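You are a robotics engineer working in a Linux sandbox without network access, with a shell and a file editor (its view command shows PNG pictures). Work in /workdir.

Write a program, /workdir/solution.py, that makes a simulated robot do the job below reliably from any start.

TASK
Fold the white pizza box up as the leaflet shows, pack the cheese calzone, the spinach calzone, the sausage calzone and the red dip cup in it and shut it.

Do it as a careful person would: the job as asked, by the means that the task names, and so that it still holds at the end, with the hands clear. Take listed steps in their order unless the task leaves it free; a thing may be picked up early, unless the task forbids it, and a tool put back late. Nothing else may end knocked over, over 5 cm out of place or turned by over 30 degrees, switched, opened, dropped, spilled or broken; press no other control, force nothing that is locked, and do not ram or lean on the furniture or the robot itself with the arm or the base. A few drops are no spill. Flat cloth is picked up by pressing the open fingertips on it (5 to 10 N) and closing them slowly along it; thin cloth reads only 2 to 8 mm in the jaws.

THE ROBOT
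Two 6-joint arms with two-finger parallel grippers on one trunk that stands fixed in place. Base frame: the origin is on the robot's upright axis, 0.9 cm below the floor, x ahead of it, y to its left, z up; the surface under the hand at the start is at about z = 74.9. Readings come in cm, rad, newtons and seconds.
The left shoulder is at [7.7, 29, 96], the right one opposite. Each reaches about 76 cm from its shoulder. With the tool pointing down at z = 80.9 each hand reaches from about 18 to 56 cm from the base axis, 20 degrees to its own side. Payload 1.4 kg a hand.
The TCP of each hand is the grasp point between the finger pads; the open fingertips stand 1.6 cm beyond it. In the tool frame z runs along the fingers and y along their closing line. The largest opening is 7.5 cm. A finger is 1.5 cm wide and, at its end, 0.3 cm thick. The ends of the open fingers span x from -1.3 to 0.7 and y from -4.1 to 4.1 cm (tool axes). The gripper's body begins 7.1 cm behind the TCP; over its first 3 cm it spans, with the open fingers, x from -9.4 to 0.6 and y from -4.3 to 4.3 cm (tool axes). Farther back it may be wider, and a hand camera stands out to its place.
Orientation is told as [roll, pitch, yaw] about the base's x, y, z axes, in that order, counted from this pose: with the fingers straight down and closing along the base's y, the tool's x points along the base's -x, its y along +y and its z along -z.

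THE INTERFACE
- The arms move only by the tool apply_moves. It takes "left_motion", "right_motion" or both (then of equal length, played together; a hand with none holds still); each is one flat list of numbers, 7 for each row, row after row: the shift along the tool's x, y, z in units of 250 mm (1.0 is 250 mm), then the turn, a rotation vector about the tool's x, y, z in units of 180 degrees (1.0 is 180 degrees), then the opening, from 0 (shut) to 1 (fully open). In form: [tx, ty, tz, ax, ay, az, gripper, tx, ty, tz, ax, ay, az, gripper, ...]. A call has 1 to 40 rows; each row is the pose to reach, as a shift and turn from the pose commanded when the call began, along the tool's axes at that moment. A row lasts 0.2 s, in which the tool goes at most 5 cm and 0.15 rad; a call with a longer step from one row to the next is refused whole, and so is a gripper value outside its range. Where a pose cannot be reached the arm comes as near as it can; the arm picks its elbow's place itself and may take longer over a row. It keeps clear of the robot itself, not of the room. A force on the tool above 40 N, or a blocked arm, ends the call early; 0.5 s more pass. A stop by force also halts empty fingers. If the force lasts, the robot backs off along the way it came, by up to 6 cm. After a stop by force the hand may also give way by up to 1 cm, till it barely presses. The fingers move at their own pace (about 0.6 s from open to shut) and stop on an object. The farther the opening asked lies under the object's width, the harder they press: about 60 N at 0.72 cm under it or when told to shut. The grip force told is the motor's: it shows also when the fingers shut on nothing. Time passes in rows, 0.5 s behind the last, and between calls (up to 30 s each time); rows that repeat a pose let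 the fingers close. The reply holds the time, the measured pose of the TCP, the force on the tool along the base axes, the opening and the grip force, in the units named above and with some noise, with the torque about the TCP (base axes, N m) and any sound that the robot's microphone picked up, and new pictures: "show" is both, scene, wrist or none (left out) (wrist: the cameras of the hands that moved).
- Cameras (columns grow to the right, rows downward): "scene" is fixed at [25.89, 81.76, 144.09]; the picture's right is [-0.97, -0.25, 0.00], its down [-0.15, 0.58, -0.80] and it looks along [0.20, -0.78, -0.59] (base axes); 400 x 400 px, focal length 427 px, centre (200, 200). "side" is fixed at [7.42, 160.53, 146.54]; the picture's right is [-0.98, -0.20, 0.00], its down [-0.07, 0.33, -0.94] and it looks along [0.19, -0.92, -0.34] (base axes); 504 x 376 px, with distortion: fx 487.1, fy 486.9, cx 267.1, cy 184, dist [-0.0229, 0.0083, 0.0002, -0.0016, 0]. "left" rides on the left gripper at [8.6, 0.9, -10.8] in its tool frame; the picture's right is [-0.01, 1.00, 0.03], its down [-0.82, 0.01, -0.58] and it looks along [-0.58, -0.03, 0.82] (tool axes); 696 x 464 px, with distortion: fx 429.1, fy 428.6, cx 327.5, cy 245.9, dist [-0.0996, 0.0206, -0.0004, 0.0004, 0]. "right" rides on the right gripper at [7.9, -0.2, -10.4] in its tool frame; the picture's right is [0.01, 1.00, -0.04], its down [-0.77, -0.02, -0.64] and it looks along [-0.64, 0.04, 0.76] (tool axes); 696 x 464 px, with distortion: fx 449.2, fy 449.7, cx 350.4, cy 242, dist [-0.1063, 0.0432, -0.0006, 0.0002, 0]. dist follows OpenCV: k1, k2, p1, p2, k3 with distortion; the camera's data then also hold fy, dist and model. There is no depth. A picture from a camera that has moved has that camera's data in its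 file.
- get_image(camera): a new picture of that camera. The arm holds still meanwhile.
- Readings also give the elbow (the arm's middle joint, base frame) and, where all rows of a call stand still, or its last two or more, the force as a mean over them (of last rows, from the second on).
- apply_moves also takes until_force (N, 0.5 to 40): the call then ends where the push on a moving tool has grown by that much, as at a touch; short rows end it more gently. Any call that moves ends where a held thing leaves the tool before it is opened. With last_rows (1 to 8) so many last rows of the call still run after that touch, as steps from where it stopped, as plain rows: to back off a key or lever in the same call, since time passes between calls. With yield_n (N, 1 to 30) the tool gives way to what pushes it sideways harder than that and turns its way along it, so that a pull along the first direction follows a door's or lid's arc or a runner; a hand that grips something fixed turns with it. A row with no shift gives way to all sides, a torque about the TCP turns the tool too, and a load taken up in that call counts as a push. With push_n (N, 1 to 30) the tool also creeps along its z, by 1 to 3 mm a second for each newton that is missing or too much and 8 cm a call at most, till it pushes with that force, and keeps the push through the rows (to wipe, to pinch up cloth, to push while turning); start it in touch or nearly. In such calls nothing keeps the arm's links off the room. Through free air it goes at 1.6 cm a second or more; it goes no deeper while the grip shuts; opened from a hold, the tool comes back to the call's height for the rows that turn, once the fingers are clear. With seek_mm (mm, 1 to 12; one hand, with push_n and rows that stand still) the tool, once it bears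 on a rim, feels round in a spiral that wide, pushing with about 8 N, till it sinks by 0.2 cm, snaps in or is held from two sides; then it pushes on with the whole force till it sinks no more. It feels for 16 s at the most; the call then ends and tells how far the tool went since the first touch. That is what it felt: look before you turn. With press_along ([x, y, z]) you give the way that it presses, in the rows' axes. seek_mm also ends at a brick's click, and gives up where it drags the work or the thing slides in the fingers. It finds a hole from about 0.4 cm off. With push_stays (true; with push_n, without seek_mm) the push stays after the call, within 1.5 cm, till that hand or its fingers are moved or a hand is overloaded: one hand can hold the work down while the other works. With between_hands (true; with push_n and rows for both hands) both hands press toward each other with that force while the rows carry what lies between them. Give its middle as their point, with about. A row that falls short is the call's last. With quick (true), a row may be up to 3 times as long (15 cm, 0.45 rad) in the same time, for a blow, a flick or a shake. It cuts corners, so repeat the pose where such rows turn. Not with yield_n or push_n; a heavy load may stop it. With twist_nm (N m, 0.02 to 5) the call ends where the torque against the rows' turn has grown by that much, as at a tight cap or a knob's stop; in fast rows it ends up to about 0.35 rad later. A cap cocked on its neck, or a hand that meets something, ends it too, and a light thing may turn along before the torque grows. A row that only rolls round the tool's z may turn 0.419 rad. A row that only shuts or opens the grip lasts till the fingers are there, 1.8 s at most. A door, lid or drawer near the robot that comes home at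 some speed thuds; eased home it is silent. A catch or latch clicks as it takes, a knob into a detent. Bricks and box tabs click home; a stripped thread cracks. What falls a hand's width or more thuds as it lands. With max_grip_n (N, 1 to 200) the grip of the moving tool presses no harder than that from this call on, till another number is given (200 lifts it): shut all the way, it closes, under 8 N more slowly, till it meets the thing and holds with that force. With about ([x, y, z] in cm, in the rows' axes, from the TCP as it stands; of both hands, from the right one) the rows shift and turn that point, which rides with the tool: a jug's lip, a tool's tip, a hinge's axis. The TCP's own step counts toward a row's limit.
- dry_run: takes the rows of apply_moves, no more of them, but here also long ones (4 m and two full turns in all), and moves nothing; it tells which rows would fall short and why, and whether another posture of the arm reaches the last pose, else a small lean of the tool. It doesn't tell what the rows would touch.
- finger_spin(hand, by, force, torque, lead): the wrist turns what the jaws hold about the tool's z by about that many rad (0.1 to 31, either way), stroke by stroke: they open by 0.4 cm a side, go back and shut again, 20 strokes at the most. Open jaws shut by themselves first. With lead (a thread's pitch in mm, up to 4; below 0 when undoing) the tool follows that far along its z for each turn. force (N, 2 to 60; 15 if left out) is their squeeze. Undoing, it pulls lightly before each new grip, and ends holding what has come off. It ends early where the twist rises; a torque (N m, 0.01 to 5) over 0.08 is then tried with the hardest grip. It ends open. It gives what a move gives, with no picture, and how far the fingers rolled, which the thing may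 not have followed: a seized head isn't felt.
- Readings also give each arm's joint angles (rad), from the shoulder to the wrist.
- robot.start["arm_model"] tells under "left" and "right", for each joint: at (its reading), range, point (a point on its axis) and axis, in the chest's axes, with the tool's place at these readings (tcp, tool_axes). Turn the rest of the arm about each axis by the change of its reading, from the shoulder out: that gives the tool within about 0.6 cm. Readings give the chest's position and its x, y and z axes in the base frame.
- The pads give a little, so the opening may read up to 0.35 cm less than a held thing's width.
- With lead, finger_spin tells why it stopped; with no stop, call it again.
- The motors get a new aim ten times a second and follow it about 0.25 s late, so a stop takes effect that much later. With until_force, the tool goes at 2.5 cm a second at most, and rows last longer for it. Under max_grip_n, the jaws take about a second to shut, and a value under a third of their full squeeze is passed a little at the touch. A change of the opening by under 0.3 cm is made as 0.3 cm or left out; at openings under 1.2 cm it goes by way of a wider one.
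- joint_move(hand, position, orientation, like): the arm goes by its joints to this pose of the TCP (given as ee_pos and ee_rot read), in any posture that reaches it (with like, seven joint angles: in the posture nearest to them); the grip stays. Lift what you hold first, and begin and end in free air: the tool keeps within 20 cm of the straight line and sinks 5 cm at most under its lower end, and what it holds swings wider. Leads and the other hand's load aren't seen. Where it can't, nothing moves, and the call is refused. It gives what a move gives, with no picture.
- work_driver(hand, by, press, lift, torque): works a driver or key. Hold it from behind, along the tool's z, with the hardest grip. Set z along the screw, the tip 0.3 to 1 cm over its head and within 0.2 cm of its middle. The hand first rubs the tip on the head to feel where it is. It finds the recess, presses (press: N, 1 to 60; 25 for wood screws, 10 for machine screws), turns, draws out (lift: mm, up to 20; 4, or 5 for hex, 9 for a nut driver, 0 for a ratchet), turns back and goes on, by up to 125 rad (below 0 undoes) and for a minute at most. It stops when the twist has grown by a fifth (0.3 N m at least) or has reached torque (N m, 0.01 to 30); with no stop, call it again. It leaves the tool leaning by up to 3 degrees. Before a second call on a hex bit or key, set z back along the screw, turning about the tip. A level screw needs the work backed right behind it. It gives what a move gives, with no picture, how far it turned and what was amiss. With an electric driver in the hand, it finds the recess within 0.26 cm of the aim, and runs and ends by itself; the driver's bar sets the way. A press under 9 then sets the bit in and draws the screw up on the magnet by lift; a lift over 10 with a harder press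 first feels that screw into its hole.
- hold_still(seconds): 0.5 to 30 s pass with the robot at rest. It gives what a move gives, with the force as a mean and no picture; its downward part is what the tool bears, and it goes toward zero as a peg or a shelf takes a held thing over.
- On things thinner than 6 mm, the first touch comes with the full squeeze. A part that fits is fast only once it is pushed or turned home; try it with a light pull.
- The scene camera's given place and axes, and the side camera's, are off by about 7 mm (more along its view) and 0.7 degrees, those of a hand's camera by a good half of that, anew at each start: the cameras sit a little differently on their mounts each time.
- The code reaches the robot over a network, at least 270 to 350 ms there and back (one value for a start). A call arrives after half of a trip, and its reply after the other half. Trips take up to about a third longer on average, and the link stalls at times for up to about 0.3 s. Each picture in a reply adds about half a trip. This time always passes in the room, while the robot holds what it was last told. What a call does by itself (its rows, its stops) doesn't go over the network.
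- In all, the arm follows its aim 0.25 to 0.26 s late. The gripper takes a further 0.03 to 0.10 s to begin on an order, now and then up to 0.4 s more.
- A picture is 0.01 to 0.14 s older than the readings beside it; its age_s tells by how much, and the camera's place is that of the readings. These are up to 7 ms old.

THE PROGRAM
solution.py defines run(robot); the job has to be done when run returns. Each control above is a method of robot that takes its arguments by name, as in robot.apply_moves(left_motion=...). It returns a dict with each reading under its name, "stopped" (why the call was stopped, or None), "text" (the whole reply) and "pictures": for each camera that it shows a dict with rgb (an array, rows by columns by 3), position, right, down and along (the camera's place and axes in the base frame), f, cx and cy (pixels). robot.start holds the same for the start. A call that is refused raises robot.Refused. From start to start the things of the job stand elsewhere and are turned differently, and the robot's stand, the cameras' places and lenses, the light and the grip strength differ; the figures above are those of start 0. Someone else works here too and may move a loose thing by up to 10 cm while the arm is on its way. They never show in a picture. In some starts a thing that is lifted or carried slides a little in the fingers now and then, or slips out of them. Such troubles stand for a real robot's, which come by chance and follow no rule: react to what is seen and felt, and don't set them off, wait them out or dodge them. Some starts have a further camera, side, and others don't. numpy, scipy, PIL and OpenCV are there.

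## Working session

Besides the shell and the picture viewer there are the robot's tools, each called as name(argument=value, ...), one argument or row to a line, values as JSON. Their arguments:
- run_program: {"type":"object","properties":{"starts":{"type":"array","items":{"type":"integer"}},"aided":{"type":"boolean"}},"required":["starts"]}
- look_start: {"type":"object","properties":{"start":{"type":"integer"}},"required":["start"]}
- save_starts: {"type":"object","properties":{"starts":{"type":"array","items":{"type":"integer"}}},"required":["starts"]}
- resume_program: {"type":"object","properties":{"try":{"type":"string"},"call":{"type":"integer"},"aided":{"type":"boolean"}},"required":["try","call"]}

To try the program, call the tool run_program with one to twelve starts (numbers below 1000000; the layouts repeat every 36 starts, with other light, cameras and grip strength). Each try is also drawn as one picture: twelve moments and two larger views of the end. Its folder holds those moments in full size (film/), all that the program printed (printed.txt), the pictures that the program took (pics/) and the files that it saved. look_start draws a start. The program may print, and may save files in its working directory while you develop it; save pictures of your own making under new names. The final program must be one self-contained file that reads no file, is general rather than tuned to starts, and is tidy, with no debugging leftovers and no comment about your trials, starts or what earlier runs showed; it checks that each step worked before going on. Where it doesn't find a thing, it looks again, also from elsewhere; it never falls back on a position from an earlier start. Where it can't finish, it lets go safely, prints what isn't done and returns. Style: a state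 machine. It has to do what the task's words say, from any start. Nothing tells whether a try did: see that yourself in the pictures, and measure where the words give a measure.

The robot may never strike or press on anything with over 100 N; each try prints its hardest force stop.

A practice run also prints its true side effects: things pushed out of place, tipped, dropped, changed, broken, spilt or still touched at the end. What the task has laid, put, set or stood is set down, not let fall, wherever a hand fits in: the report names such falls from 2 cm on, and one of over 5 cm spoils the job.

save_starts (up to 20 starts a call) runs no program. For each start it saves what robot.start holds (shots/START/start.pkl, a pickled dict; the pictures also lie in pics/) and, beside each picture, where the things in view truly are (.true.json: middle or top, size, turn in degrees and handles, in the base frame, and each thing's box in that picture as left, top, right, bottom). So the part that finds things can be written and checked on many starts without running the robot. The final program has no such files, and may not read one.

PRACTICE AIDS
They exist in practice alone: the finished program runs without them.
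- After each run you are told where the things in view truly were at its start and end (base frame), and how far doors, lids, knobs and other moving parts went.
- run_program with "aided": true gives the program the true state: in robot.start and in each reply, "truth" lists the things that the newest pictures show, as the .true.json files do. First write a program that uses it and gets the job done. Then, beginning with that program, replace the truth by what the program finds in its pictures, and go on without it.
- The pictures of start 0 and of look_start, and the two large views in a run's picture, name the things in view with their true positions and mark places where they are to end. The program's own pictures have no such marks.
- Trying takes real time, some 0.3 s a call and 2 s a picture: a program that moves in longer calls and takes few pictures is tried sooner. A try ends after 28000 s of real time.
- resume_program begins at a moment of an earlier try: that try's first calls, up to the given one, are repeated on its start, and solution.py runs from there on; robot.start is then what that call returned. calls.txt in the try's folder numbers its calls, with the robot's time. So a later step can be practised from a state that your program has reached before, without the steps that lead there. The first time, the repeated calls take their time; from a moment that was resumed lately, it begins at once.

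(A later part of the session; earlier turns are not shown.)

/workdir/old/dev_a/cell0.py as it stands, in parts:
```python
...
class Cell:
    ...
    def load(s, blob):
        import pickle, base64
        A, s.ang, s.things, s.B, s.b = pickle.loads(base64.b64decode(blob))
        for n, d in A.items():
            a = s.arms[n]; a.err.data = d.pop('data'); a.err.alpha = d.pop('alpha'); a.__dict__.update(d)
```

```bash
cd /workdir && ./ln 090_start360 . 200 | tail -22; ./ln 090_start363 . 230 | tail -26 | head -18
```

```text
[328]   heard click, click
[336] 291 Roll front l(10,1,5) r(6,4,30,90,270) v0.57 sw170/8 sw262/8 ^92 front=90(90) rim=82(86) inner=98(94) s+=89(89) s-=89(89) fe+=90(90) fe-=90(90) | 35.7 9.4 177 e-0.0,-0.2,-0
[352] 336 Pinch w- r(0,-1,0,46)  v1.00 ^19 w-=19(20) | 35.4 9.5 176 e-0.1,-0.3,-1
[361] 352 Move s- l(-30,1,0,0.5)  v0.25 ^89 s-=89(89) be-=89(88) | 39.6 9.1 172 e-0.3,-0.3,0
[388] 361 Sweep w- r(20,1,-6,-10) l(0,26,30,315,45) v0.45 m-0.1 sw77/6 sw167/6 ^172 w-=100(100) | 39.5 9.0 172 e-0.0,-0.3,-0
[397] 388 Move s+ l(0,-1,0,1)  v1.00 ^89 s+=89(89) be+=88(87) | 43.0 14.9 176 e0.1,-0.3,-0
[412] 397 Pinch w+ r(-10,1,0,36)  v0.75 ^40 w+=14(13) | 43.2 14.7 176 e-0.1,-0.1,-0
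[442] 412 Sweep w+ r(-40,1,0,-4) l(0,22,42,315,180) v0.38 m-0.2 sw75/6 sw167/7 ^172 w+=99(101) | 43.2 14.3 177 e-0.1,-0.1,-0
[458] 442 Pinch flap r(0,-1,-4,46)  v0.88 ^48 flap=20(22) | 42.9 14.1 178 e0.2,-0.0,-1
[483] 458 Sweep flap r(10,-1,0,-20) l(0,18,15,315,180) v0.93 m-0.1 sw80/6 sw128/3 ^131 flap=74(75) | 43.0 14.3 177 e0.1,-0.2,-0
[492] 483 Move w+ r(0,1,0,1)  v1.00 ^99 w+=93(93) | 43.3 14.1 177 e-0.1,-0.1,-0
[508] 492 Carry calzone [48. 39.] l(180,0,-5,0,0,6) v0.73 to [-5.1  3.3]-90 w4.78 d[ 0.3  0.  -0.2] seen [-4.8  3.2] 0.3 true [-4.9  3.   0.8] 3
[523] 508 Carry calzone [63. 35.] l(0,-7,-30,0,0,4) v0.63 to [3.1 5.5]180 w4.72 d[ 0.1 -0.   0.2] seen [2.7 5.4] 0.3 true [2.9 5.5 1.1] 0
[546] 523 Carry calzone [ 60. -46.] r(180,0,-30,0,0,2) v0.53 to [ 5.1 -3.1]90 w4.78 d[-0.1  0.   0.1] seen [ 4.8 -3.5] 0.3 true [ 5.3 -2.8  1.1] 0
[565] 546 Carry cup [ 26. -42.] r(20,0,25,0,0,21) v0.51 to [ 0. 25.]-90 w5.48 d[-0.1 -0.   0.1] seen [ 0.1 25.2] 0.2 true [-0.  25.   1.4] 0
[582] 565 Carry cup [ 42. -11.] l(300,0,-25,0,0,10) v0.79 to [-5.2 -5.6]-60 w5.36 d[ 0. -0. -0.] seen [-5.4 -5.6] 0.6 true [-5.1 -5.1  1.4] 0
[600] 582 LiftLid lid r(1,29,1,-20,0) l(-20,1) v0.65 ^7 back=6(3) lid=-4(0) flap=74(73) w+=90(88) w-=99(102) be+=87(86) be-=89(89) | 43.2 14.3 178 e0.0,-0.2,-1
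[642]   MISREAD flap=86(72) be+=90(98)
[642] 600 ShutLid lid r(30,-1,0,11.5) l(-10,1) v0.83 ^94 back=88(86) lid=94(95) flap=86(72) w+=90(88) w-=99(101) be+=90(98) be-=90(89) | 43.9 14.7 179 e-0.0,-0.4,-0
[646]   MISREAD flap=86(71) be+=90(101)
[647] CHECK [43.8 14.5 75. ] 179 ([43.9, 14.3, 75.1], 179.0) inland 30.2 ca[40.  9.] ca[48. 11.] ca[38. 18.] cu[49. 20.] back=88(87) lid=94(95) flap=86(71) be+=90(101)
[647] END CHECK faults 1 cpu 220
[56] 43 Pinch s- l(-10,1,0,46)  v0.88 ^17 s-=14(16) be-=0(0) | 34.7 10.9 177 e-0.1,0.3,0
[86] 56 Sweep s- l(-30,1,0,-10) r(0,8,42,90,315) v0.48 m-0.0 sw75/6 sw144/8 ^140 s-=82(81) be-=-1(0) | 35.1 11.4 177 e0.1,0.6,-0
[94] 86 Move s- l(-40,1,3,1)  v0.66 ^88 s-=82(80) be-=-1(0) | 43.1 6.5 178 e0.1,0.4,0
[110] 94 Pinch s+ r(-30,1,6,46)  v0.61 ^45 s+=18(17) be+=0(0) | 43.3 6.5 177 e-0.0,0.4,-0
[137]   MISREAD be+=-9(0)
[137] 110 Sweep s+ l(30,-1,0,-10) r(0,8,42,90,225) v0.48 m-0.1 sw76/5 sw144/8 ^145 s+=84(89) be+=-9(0) | 42.7 6.5 177 e0.6,0.6,0
[152]   MISREAD be+=-9(0)
[152] 137 Pinch inner l(0,1,2.5,46)  v0.96 ^40 inner=16(17) rim=-0(0) | 42.9 6.4 177 e0.4,0.5,1
[157]   disagrees left 1
[158]   disagrees left 1
[175] 152 Ear be+ l(0,0,90) r(0,26,42,90,180) v0.79 sw172/10 ^172 be+=94(95) s+=49(53) | 46.1 7.3 172 e0.7,0.3,-0
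[194] 175 Ear fe+ l(15,0,270) r(0,26,0,0,180) v0.86 sw152/7 ^158 fe+=84(84) s+=58(58) | 46.6 7.2 172 e0.2,0.4,0
[202] 194 Move s+ l(0,-1,0,1)  v1.00 ^82 s+=66(67) be+=94(94) | 43.2 8.9 177 e0.1,0.5,0
[224] 202 Ear fe- l(15,0,270) r(0,26,15,45,135) v0.85 sw152/7 ^148 fe-=79(78) s-=76(75) | 43.0 8.9 176 e0.3,0.5,1
[245] 224 Ear be- r(30,45,225) l(0,-8,30,315,135) v0.55 sw171/8 ^171 be-=90(90) s-=71(71) | 43.7 8.6 176 e-0.3,0.7,1
[253] 245 Move s+ r(-10,1,0,1)  v0.95 ^86 s+=66(67) be+=94(93) | 38.7 9.0 176 e-0.1,0.5,1
[288] 253 Roll front l(0,1,5) r(0,1,42,90,270) v0.45 sw171/8 sw186/10 ^102 front=59(58) rim=7(9) inner=34(33) s+=66(68) s-=70(69) fe+=84(83) fe-=81(80) | 38.4 9.5 177 e0.5,0.3,0
[317] 288 Roll front l(-10,1,5) r(0,4,42,90,270) v0.33 sw172/4 sw186/10 ^99 front=59(59) rim=11(11) inner=34(34) s+=66(68) s-=74(73) fe+=84(83) fe-=81(80) | 38.7 9.7 177 e0.4,0.3,0
```

```bash
cd /workdir && export OMP_NUM_THREADS=1; ./ln 090_start360 'Carry|FAULT|RECOVER|Rake|heard' 200 | head -7; cat runs/090_start360/printed.txt | head -5; python3 - <<'E'
import pickle
L=pickle.load(open('/workdir/runs/090_start360/log.pkl','rb')); last=None
for e in L:
    for t in e['out'].get('truth',[]):
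        if 'sausage' in t['name']:
            k={a:b for a,b in t.items() if a!='name'}
            if k!=last: print(e['n'],e['tag'][:26],*k.values(), 'prev',seen if last else None, [ (e['out'][h+'_grip_width'],e['out'][h+'_gripper_force'],e['out'][h+'_contact_force']) for h in ('left',)])
            last=k; seen=e['n']
E
```

```text
== 090_start360
[96] 83 Carry calzone [37. 36.] l(180,0,0,0,0,3) v0.46 to [ 19.1 -27.8]77 seen [  8.5 -27.3] 0.2 true [  3.1 -30.3   0.5] 3
[96] FAULT SIDES the calzone is not between the fingers
[108] RECOVER [36.8  7.1 75. ] 163 ([37.0, 6.5, 75.1], 163.0) inland 23.1 ca[63. 35.] ca[ 60. -46.] cu[ 25. -42.]
[283] 269 Carry calzone [43. 37.] l(180,0,0,0,0,1) v0.89 to [ -6.  -30.5]3 w4.68 d[-0.  -0.   0.1] seen [ -5.5 -30.3] 0.4 true [ -5.4 -30.1   0.5] 3
[328]   heard click, click
[508] 492 Carry calzone [48. 39.] l(180,0,-5,0,0,6) v0.73 to [-5.1  3.3]-90 w4.78 d[ 0.3  0.  -0.2] seen [-4.8  3.2] 0.3 true [-4.9  3.   0.8] 3
[647] END CHECK faults 1 cpu 220
0 run<<module><_run_code<_ru [36.9, 34.8, 75.9] [10.8, 5.3, 2.1] -119.0 0 [74.9, 77.0] prev None [(7.5, 0.2, [-0.5, 0.4, -0.6])]
86 line<pick<carry<clear<side [43.7, 36.3, 75.9] [10.8, 5.3, 2.1] -117.0 0 [74.9, 77.0] prev 85 [(7.5, 0.1, [-3.8, -1.3, 1.1])]
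88 line<pick<carry<clear<side [43.8, 36.3, 75.8] [10.8, 5.3, 2.1] -118.0 2 [74.6, 77.0] prev 87 [(7.48, 0.1, [-1.1, 0.7, 10.2])]
89 settle<pick<carry<clear<si [43.8, 36.3, 75.7] [10.8, 5.3, 2.1] -118.0 2 [74.5, 77.0] prev 88 [(7.48, 0.0, [-1.1, 2.1, 12.4])]
90 settle<pick<carry<clear<si [43.8, 36.2, 75.6] [10.8, 5.3, 2.1] -118.0 3 [74.3, 77.0] prev 89 [(7.48, 0.1, [-3.0, 2.7, 16.8])]
91 settle<pick<carry<clear<si [43.8, 36.2, 75.6] [10.8, 5.3, 2.1] -118.0 4 [74.2, 76.9] prev 90 [(7.48, 0.3, [-3.1, 2.5, 18.1])]
92 line<touch_down<pick<carry [43.9, 36.2, 75.4] [10.8, 5.3, 2.1] -119.0 5 [73.9, 76.9] prev 91 [(7.46, 0.0, [-4.1, 2.2, 22.5])]
93 bear<touch_down<pick<carry [44.0, 36.1, 75.4] [10.8, 5.3, 2.1] -119.0 5 [73.8, 76.9] prev 92 [(7.48, 0.0, [-2.4, 1.8, 21.0])]
94 line<pick<carry<clear<side [43.9, 36.2, 75.4] [10.8, 5.3, 2.1] -121.0 5 [73.9, 76.9] prev 93 [(7.48, 0.0, [-1.9, 1.4, 14.1])]
95 pick<carry<clear<sides [43.1, 36.4, 75.5] [10.8, 5.3, 2.1] -127.0 4 [74.0, 76.9] prev 94 [(3.66, 0.1, [-0.4, -0.4, 0.5])]
96 line<pick<carry<clear<side [42.9, 36.4, 75.6] [10.8, 5.3, 2.1] -128.0 3 [74.2, 76.9] prev 95 [(0.96, 0.0, [1.6, -0.8, -2.7])]
97 bear<release<release_both< [42.9, 36.4, 75.6] [10.8, 5.3, 2.1] -128.0 3 [74.3, 76.9] prev 96 [(0.0, 45.9, [0.8, -0.2, -2.8])]
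277 pick<carry<clear<front [43.2, 36.2, 75.6] [10.8, 5.3, 2.1] -127.0 3 [74.3, 77.0] prev 276 [(4.68, 4.9, [1.1, -0.3, -0.6])]
278 line<pick<carry<clear<fron [42.8, 36.1, 77.9] [10.8, 5.3, 2.1] -127.0 4 [76.5, 79.4] prev 277 [(4.68, 4.8, [-0.8, -0.6, -3.6])]
279 go<bring<carry<clear<front [47.9, 38.5, 78.4] [10.8, 5.3, 2.1] 180.0 2 [77.1, 79.6] prev 278 [(4.68, 5.1, [-5.3, -1.2, 0.3])]
280 line<put<bring<carry<clear [47.9, 38.3, 77.7] [10.8, 5.3, 2.1] 179.0 3 [76.4, 79.0] prev 279 [(4.68, 4.5, [0.5, 1.1, 1.3])]
281 line<put<bring<carry<clear [47.7, 38.2, 75.6] [10.8, 5.3, 2.1] 179.0 3 [74.3, 77.0] prev 280 [(4.68, 4.7, [1.9, 1.0, 2.9])]
282 jaws<put<bring<carry<clear [47.7, 38.2, 75.6] [10.8, 5.3, 2.1] 179.0 3 [74.3, 76.9] prev 281 [(5.88, 0.1, [-0.4, 0.5, 1.4])]
501 pick<carry<pack [47.7, 38.0, 75.6] [10.8, 5.3, 2.1] 179.0 3 [74.3, 77.0] prev 500 [(4.8, 3.4, [-0.6, -0.2, -0.8])]
502 line<pick<carry<pack [48.0, 38.0, 78.5] [10.8, 5.3, 2.1] 179.0 3 [77.2, 79.8] prev 501 [(4.78, 3.3, [-0.2, -0.6, -2.4])]
503 go<bring<carry<pack [48.2, 10.5, 82.6] [10.8, 5.3, 2.1] 87.0 3 [81.3, 83.9] prev 502 [(4.78, 3.2, [-6.8, 3.6, -0.4])]
504 line<put<bring<carry<pack [47.8, 10.7, 81.6] [10.8, 5.3, 2.1] 87.0 3 [80.3, 83.0] prev 503 [(4.78, 3.8, [2.7, -0.6, -0.1])]
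505 line<put<bring<carry<pack [47.8, 10.7, 75.9] [10.8, 5.3, 2.1] 87.0 3 [74.6, 77.2] prev 504 [(4.78, 3.1, [0.4, -0.1, 1.7])]
506 settle<put<bring<carry<pac [47.8, 10.7, 75.9] [10.8, 5.3, 2.1] 87.0 3 [74.6, 77.3] prev 505 [(4.78, 2.9, [-7.1, 2.1, 1.2])]
507 jaws<put<bring<carry<pack [47.8, 10.7, 75.9] [10.8, 5.3, 2.1] 88.0 3 [74.6, 77.2] prev 506 [(6.0, 0.2, [-6.2, 2.2, 1.2])]
508 line<rise<put<bring<carry< [47.9, 10.7, 75.9] [10.8, 5.3, 2.1] 88.0 3 [74.6, 77.2] prev 507 [(6.0, 0.1, [-0.2, 0.4, -1.8])]
544 jaws<put<bring<carry<pack [47.7, 10.7, 75.9] [10.8, 5.3, 2.1] 87.0 3 [74.6, 77.2] prev 543 [(7.48, 0.1, [0.4, -0.8, -2.6])]
592 jaws<work<shut [47.8, 10.7, 75.9] [10.8, 5.3, 2.1] 88.0 3 [74.6, 77.2] prev 591 [(0.0, 29.3, [0.3, 0.6, 17.0])]
614 line<follow<work<shut [48.3, 11.4, 75.9] [10.8, 5.3, 2.1] 90.0 3 [74.6, 77.2] prev 613 [(0.0, 45.7, [0.1, 2.2, 17.6])]
617 line<work<shut [48.3, 11.3, 75.9] [10.8, 5.3, 2.1] 90.0 3 [74.6, 77.2] prev 616 [(0.0, 45.7, [4.8, 4.3, -0.8])]
626 line<follow<tuck<work<shut [48.6, 11.6, 75.9] [10.8, 5.3, 2.1] 90.0 3 [74.6, 77.2] prev 625 [(0.0, 46.4, [6.1, 2.9, -4.8])]
632 line<follow<tuck<work<shut [48.6, 11.5, 75.9] [10.8, 5.3, 2.1] 90.0 3 [74.6, 77.2] prev 631 [(0.0, 45.9, [-0.6, 1.1, 0.8])]
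633 line<tuck<work<shut [48.6, 11.1, 75.9] [10.8, 5.3, 2.1] 90.0 3 [74.6, 77.2] prev 632 [(0.0, 46.0, [-6.2, -3.6, 1.4])]
```

```bash
cd /workdir && ls && wc -l dev/*.py && cat mk
```

```text
__pycache__
blob
cases
dev
ln
lp
mk
mockall
old
pics
runs
shots
solution.py
start0
tmp
tools
   276 dev/arm.py
     2 dev/blob.py
   111 dev/box.py
    62 dev/cam.py
   181 dev/cell.py
   158 dev/dev.py
   383 dev/folds.py
    18 dev/head.py
   271 dev/job.py
   176 dev/kin.py
   179 dev/lid.py
   234 dev/pack.py
   323 dev/plan.py
   332 dev/see.py
    89 dev/solid.py
   148 dev/things.py
    51 dev/x1.py
    22 dev/x2.py
     3 dev/x3.py
     9 dev/x4.py
    33 dev/x5.py
    11 dev/x6.py
     9 dev/x7.py
     2 dev/x8.py
  3083 total
#!/bin/bash
# ./mk [extra dev modules]   or   ./mk final
cd /workdir; M="head kin cam box solid see things arm cell plan folds lid pack job"
if [ "$1" != final ]; then M="$M $@ dev"; fi
python3 - $M <<'P'
import sys
open('solution.py','w').write('\n\n\n'.join(open(f'dev/{m}.py').read().strip('\n') for m in sys.argv[1:])+'\n')
P
python3 -m py_compile solution.py
```

```bash
cd /workdir && cat dev/job.py
```

```text
def overview(cell, point, distance, slant=np.zeros(3)):
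    """Pictures of a point by both hands in turn."""
    return [shot for arm in cell.arms.values() for shot in view(cell, arm, point, distance, slant=slant)]


def look_round(cell, aside=0.0):
    """Pictures of all of the table that the hands can reach."""
    shots = []
    for arm in cell.arms.values():
        for x, y, distance in ((32, 12, 45), (66, 4, 55), (58, 42, 48), (36, 52, 45)):
            shots += view(cell, arm, np.array([x + aside / 2, (y + aside) * SIDE[arm.name], cell.table]), distance, 7.5)
        cell.park(arm)
    return shots + [cell.snap("scene")]


def calibrate(cell, arm, shots):
    """Learns the errors of an arm, its camera and its fingers from views of the blank with the hand turned all ways."""
    shots = [s for s in shots if s.camera == arm.name]
    cell.park(arm.other)
    for k, (height, turns) in enumerate(((15, (0, 180)), (11, (90, 270)), (12, (45, 135, 225, 315)),
                                         (5, (0, 180)), (5, (90, 270)))):
        choice = Ways(itertools.product((0, 15), turns, (-8, 12, 20) if k < 3 else (0, 5)),
                      lambda tilt, turn, y: 0.01 * tilt + 0.01 * abs(y - 3),
                      lambda tilt, turn, y: [placed(rot(Y * -tilt * DEG) @ rz(turn * DEG) @ DOWN, np.array([0, y, height]))],
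                      7.5).best(cell, arm)
        if choice:
            arm.go(cell.B @ choice.poses[0], 7.5, show="wrist")
            shots += cell.fresh
            cell.confirm_box()
        offset = tool_offset(shots) if k >= 2 else None
        if offset is not None:
            arm.offset = offset
            return


def release(cell, arm):
    """Sets down or lets go what the hand holds and lifts it clear; each move is made as far as it will go."""
    with contextlib.suppress(Fault):
        if len(arm.burden) and arm.width > 3:
            arm.nudge(-Z * (lowest(moved(arm.pose(), arm.burden)) - cell.table - CARD), 0.8, loose=True)
        arm.bear((0, 0, 0), rows=2)
    arm.burden = arm.burden[:0]
    with contextlib.suppress(Fault):
        arm.jaws(min(7.5, arm.width + 1.5 * (arm.width > 0.08)), max_grip_n=200, loose=True)
    away = unit((arm.pose() - arm.other.pose())[:3, 3] * (1, 1, 0))
    for aside in (0 * away, 3 * away, 3 * X, 3 * Y * SIDE[arm.name]):
        height = lowest(arm.spheres()) - cell.table
        if height < 8:
            with contextlib.suppress(Fault):
                arm.rise(10 - height, aside)


def release_both(cell):
    """Frees the hands, the upper one first, as the lower one may be holding the blank in place."""
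    arms = sorted(cell.arms.values(), key=lambda arm: -arm.pose()[2, 3])
    for arm in arms:
        release(cell, arm)
    for arm in arms:
        with contextlib.suppress(cell.robot.Refused):
            arm.resync()


def easiest(steps):
    """The step that is done best where the box lies, and its plan."""
    return max(((step, step.plan(step.cell.B)) for step in steps), key=lambda pair: pair[1].score, default=(None, NO_PLAN))


class State(enum.Enum):
    SURVEY = "find the box"
    SIDES = "fold the sides up"
    EARS = "fold the ears in"
    FRONT = "roll the front wall over the ears"
    FLAPS = "fold the lid's wings and flap"
    PACK = "pack the food"
    SHUT = "shut the lid"
    CHECK = "check the shut box"
    FIND_FOOD = "look for the food"
    RECOVER = "let go and look again"
    GIVE_UP = "give up"
    DONE = "done"


class Job:
    """The state machine. A visit to a state does one piece of what the measured box still lacks."""

    STAGES = list(State)[:8]
    VISITS = {State.SURVEY: 4, State.SIDES: 28, State.EARS: 28, State.FRONT: 10, State.FLAPS: 32, State.PACK: 28,
              State.SHUT: 16, State.CHECK: 5, State.FIND_FOOD: 12, State.RECOVER: 40, State.GIVE_UP: 1}
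    # How far each panel is bent so that it springs back to about upright, and the least angle that will do.
    # The flap is left leaning outward: it holds the lid shut by pressing on the front wall.
    BENDS = {"side": (148, 76), "front ear": (148, 70), "back ear": (165, 84), "wing": (160, 84), "flap": (122, 63)}

    def __init__(self, robot):
        self.cell = Cell(robot)
        self.first = self.cell.fresh
        self.state = self.stage = State.SURVEY
        self.visits = collections.Counter()
        self.step, self.moves, self.trouble = None, [], "it did not work in several tries"

    def run(self):
        while self.state is not State.DONE:
            self.state = self.visit(self.state)

    def visit(self, state):
        self.visits[state] += 1
        if state in self.STAGES:
            self.stage, self.step = state, None
        if self.visits[state] > self.VISITS[state]:
            return State.GIVE_UP
        try:
            return getattr(self, state.name.lower())()
        except (Fault, self.cell.robot.Refused) as fault:
            self.trouble = str(fault)
            return State.RECOVER

    def survey(self):
        cell = self.cell
        shots = look_round(cell, 4 * (self.visits[State.SURVEY] - 1))
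        middle = sorted(shots[:-1], key=lambda s: abs(s.on_level(s.size / 2, cell.table)[0, 1]))[:4]
        cell.find_box(shots[-1:] + middle + self.first, 26, 180)
        blank = [(T, low - 0.8, high + 0.8) for T, low, high in box_blocks(cell.B, cell.ang).values()]
        shots, self.first = self.first + shots, []
        for arm in (None, *cell.arms.values()):
            if arm:
                calibrate(cell, arm, shots)
            for shot in shots:
                cell.box.place(shot)
            *cell.edges, foot = find_edges([Map(shot, cell.table, blank) for shot in shots], cell.B[:2, 3])
            cell.leaflet = (above(foot, cell.table), (0, -22, 0), (20, 22, 27))
        cell.watch(shots)
        return State.SIDES

    def find_food(self):
        self.cell.watch(look_round(self.cell, (0, 7, -7)[self.visits[State.FIND_FOOD] % 3]))
        return self.stage

    def lacking(self, *kinds):
        """The next step for each panel of these kinds that does not stand yet."""
        cell, steps = self.cell, []
        for name in PANELS:
            kind = name.rstrip("+-")
            if kind not in kinds:
                continue
            bend = Ear if "ear" in kind else Sweep
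            (top, least), tries = self.BENDS[kind], min(len(cell.tried[bend.__name__, name]), 3)
            if cell.ang[name] < 8 and bend is Sweep:
                steps.append(Pinch(cell, name))
            elif cell.ang[name] < least - 3 * max(tries - 1, 0):
                steps.append(bend(cell, name, min(top + 4 * tries, 172)))
        return steps

    def advance(self, steps):
        """Does the easiest of the steps, or the next thing that brings the box to a place where it can be done."""
        cell = self.cell
        if cell.food_missing():
            return State.FIND_FOOD
        step, plan = easiest(steps)
        station, blockers = best_station(cell, step, plan, 0.2 + 0.15 * len(self.moves))
        strays = list(filter(cell.on_lid if self.stage is State.SHUT else cell.on_blank, cell.food))
        if strays + blockers:
            return self.clear((strays + blockers)[0], station)
        if station is not cell.B:
            step, plan = easiest([Move(cell, wall, station) for wall in handles(cell)])
            if not plan.work:
                step, plan = easiest([Drag(cell, station)])
            if not plan.work:
                raise Fault("the box cannot be moved")
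        self.step, self.moves = step, self.moves + [step.name] if isinstance(step, (Move, Drag)) else []
        step.perform(plan)
        return self.stage

    def clear(self, food, station):
        """Takes a piece of food out of the way; if there is no place for it, the work goes round it."""
        cell = self.cell
        carries = [Carry(cell, food, targets) for targets in (aside_targets(cell, food, station), relay_targets(cell, 0.8))]
        food.toll += 0.05
        if carries[0].ease < 0.2 and Rake(cell, food).choice or any(carry.choice for carry in carries):
            return self.carry(carries)
        food.toll += 1
        return self.stage

    def carry(self, carries):
        self.step = max(carries, key=lambda carry: carry.score)
        if self.step.ease < 0.2:
            rake = Rake(self.cell, self.step.food)
            if rake.choice and not (self.step.choice and len(rake.tried) > 5):
                self.step = rake
        if not self.step.choice:
            raise Fault(f"a {self.step.food.kind} is out of reach")
        self.step.perform()
        return self.stage

    def sides(self):
        steps = self.lacking("side")
        return self.advance(steps) if steps else State.EARS

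    def overbent(self, *kinds):
        """The steps that set the panels of these kinds back that lean too far inward."""
        cell = self.cell
        return [Move(cell, name, cell.B) for kind in kinds for name in PANELS
                if name.startswith(kind) and cell.ang[name] > Move.ANGLES[kind][1] and name not in self.moves]

    def ears(self):
        # The inner wall's edge is lifted first: afterwards the ears would be in the hand's way.
        if apply(unfold(self.cell.ang)["inner"], (0, -21.9, 0))[2] < 0.75:
            return self.advance([Pinch(self.cell, "inner")])
        steps = self.lacking("front ear", "back ear")
        # The ears of a side that leans inward would jam on the base.
        return self.advance(self.overbent("side") or steps) if steps else State.FRONT

    def front(self):
        cell = self.cell
        if cell.box.latched:
            return State.FLAPS if cell.clicks >= 2 or len(cell.tried["Latch", "front"]) > 1 else self.advance([Latch(cell)])
        return self.advance([Roll(cell)])

    def flaps(self):
        steps = self.lacking("wing") or self.lacking("flap") or self.overbent("wing", "flap")
        return self.advance(steps) if steps else State.PACK

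    def pack(self):
        cell = self.cell
        if cell.food_missing():
            return State.FIND_FOOD
        loose = [food for food in cell.food if not packed(cell, food)]
        if not loose:
            return State.SHUT
        carries = [Carry(cell, food, slot_targets(cell, food)) for food in loose]
        if max(carry.score for carry in carries) < 0.3:
            carries += [Carry(cell, food, relay_targets(cell, 0.3)) for food in loose]
        return self.carry(carries)

    def shut(self):
        cell = self.cell
        if lid_shut(cell):
            return State.CHECK
        lifted = lid_slope(cell) > 4 or len(cell.tried["LiftLid", "lid"]) > 2 * len(cell.tried["ShutLid", "lid"]) + (lid_slope(cell) < 1)
        return self.advance([ShutLid(cell) if lifted else LiftLid(cell)])

    def check(self):
        cell = self.cell
        cell.box.loosen(0.4, 1)
        cell.inspect(overview(cell, apply(cell.B, (0, -1, 5)), 42, cell.B[:3, 1]), ["lid"])
        cell.park(*cell.arms.values())
        return State.DONE if lid_shut(cell) else State.SHUT

    def recover(self):
        cell = self.cell
        release_both(cell)
        if self.stage is not State.SURVEY:
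            shots = overview(cell, apply(cell.B, (0, 5, 0)), 44)
            cell.park(*cell.arms.values())
            scene = cell.snap("scene")
            cell.find_box([scene] + shots, 15, 45)
            cell.inspect(shots, self.step.changes if self.step else [])
            cell.watch([scene] + shots)
        return self.stage

    def give_up(self):
        try:
            release_both(self.cell)
            self.cell.park(*self.cell.arms.values())
        except (Fault, self.cell.robot.Refused) as fault:
            print(f"The hands could not be drawn clear: {fault}")
        left = ", ".join(stage.value for stage in self.STAGES[self.STAGES.index(self.stage):])
        print(f"Not done: {left}. Last trouble: {self.trouble}.")
        return State.DONE


def run(robot):
    Job(robot).run()
```

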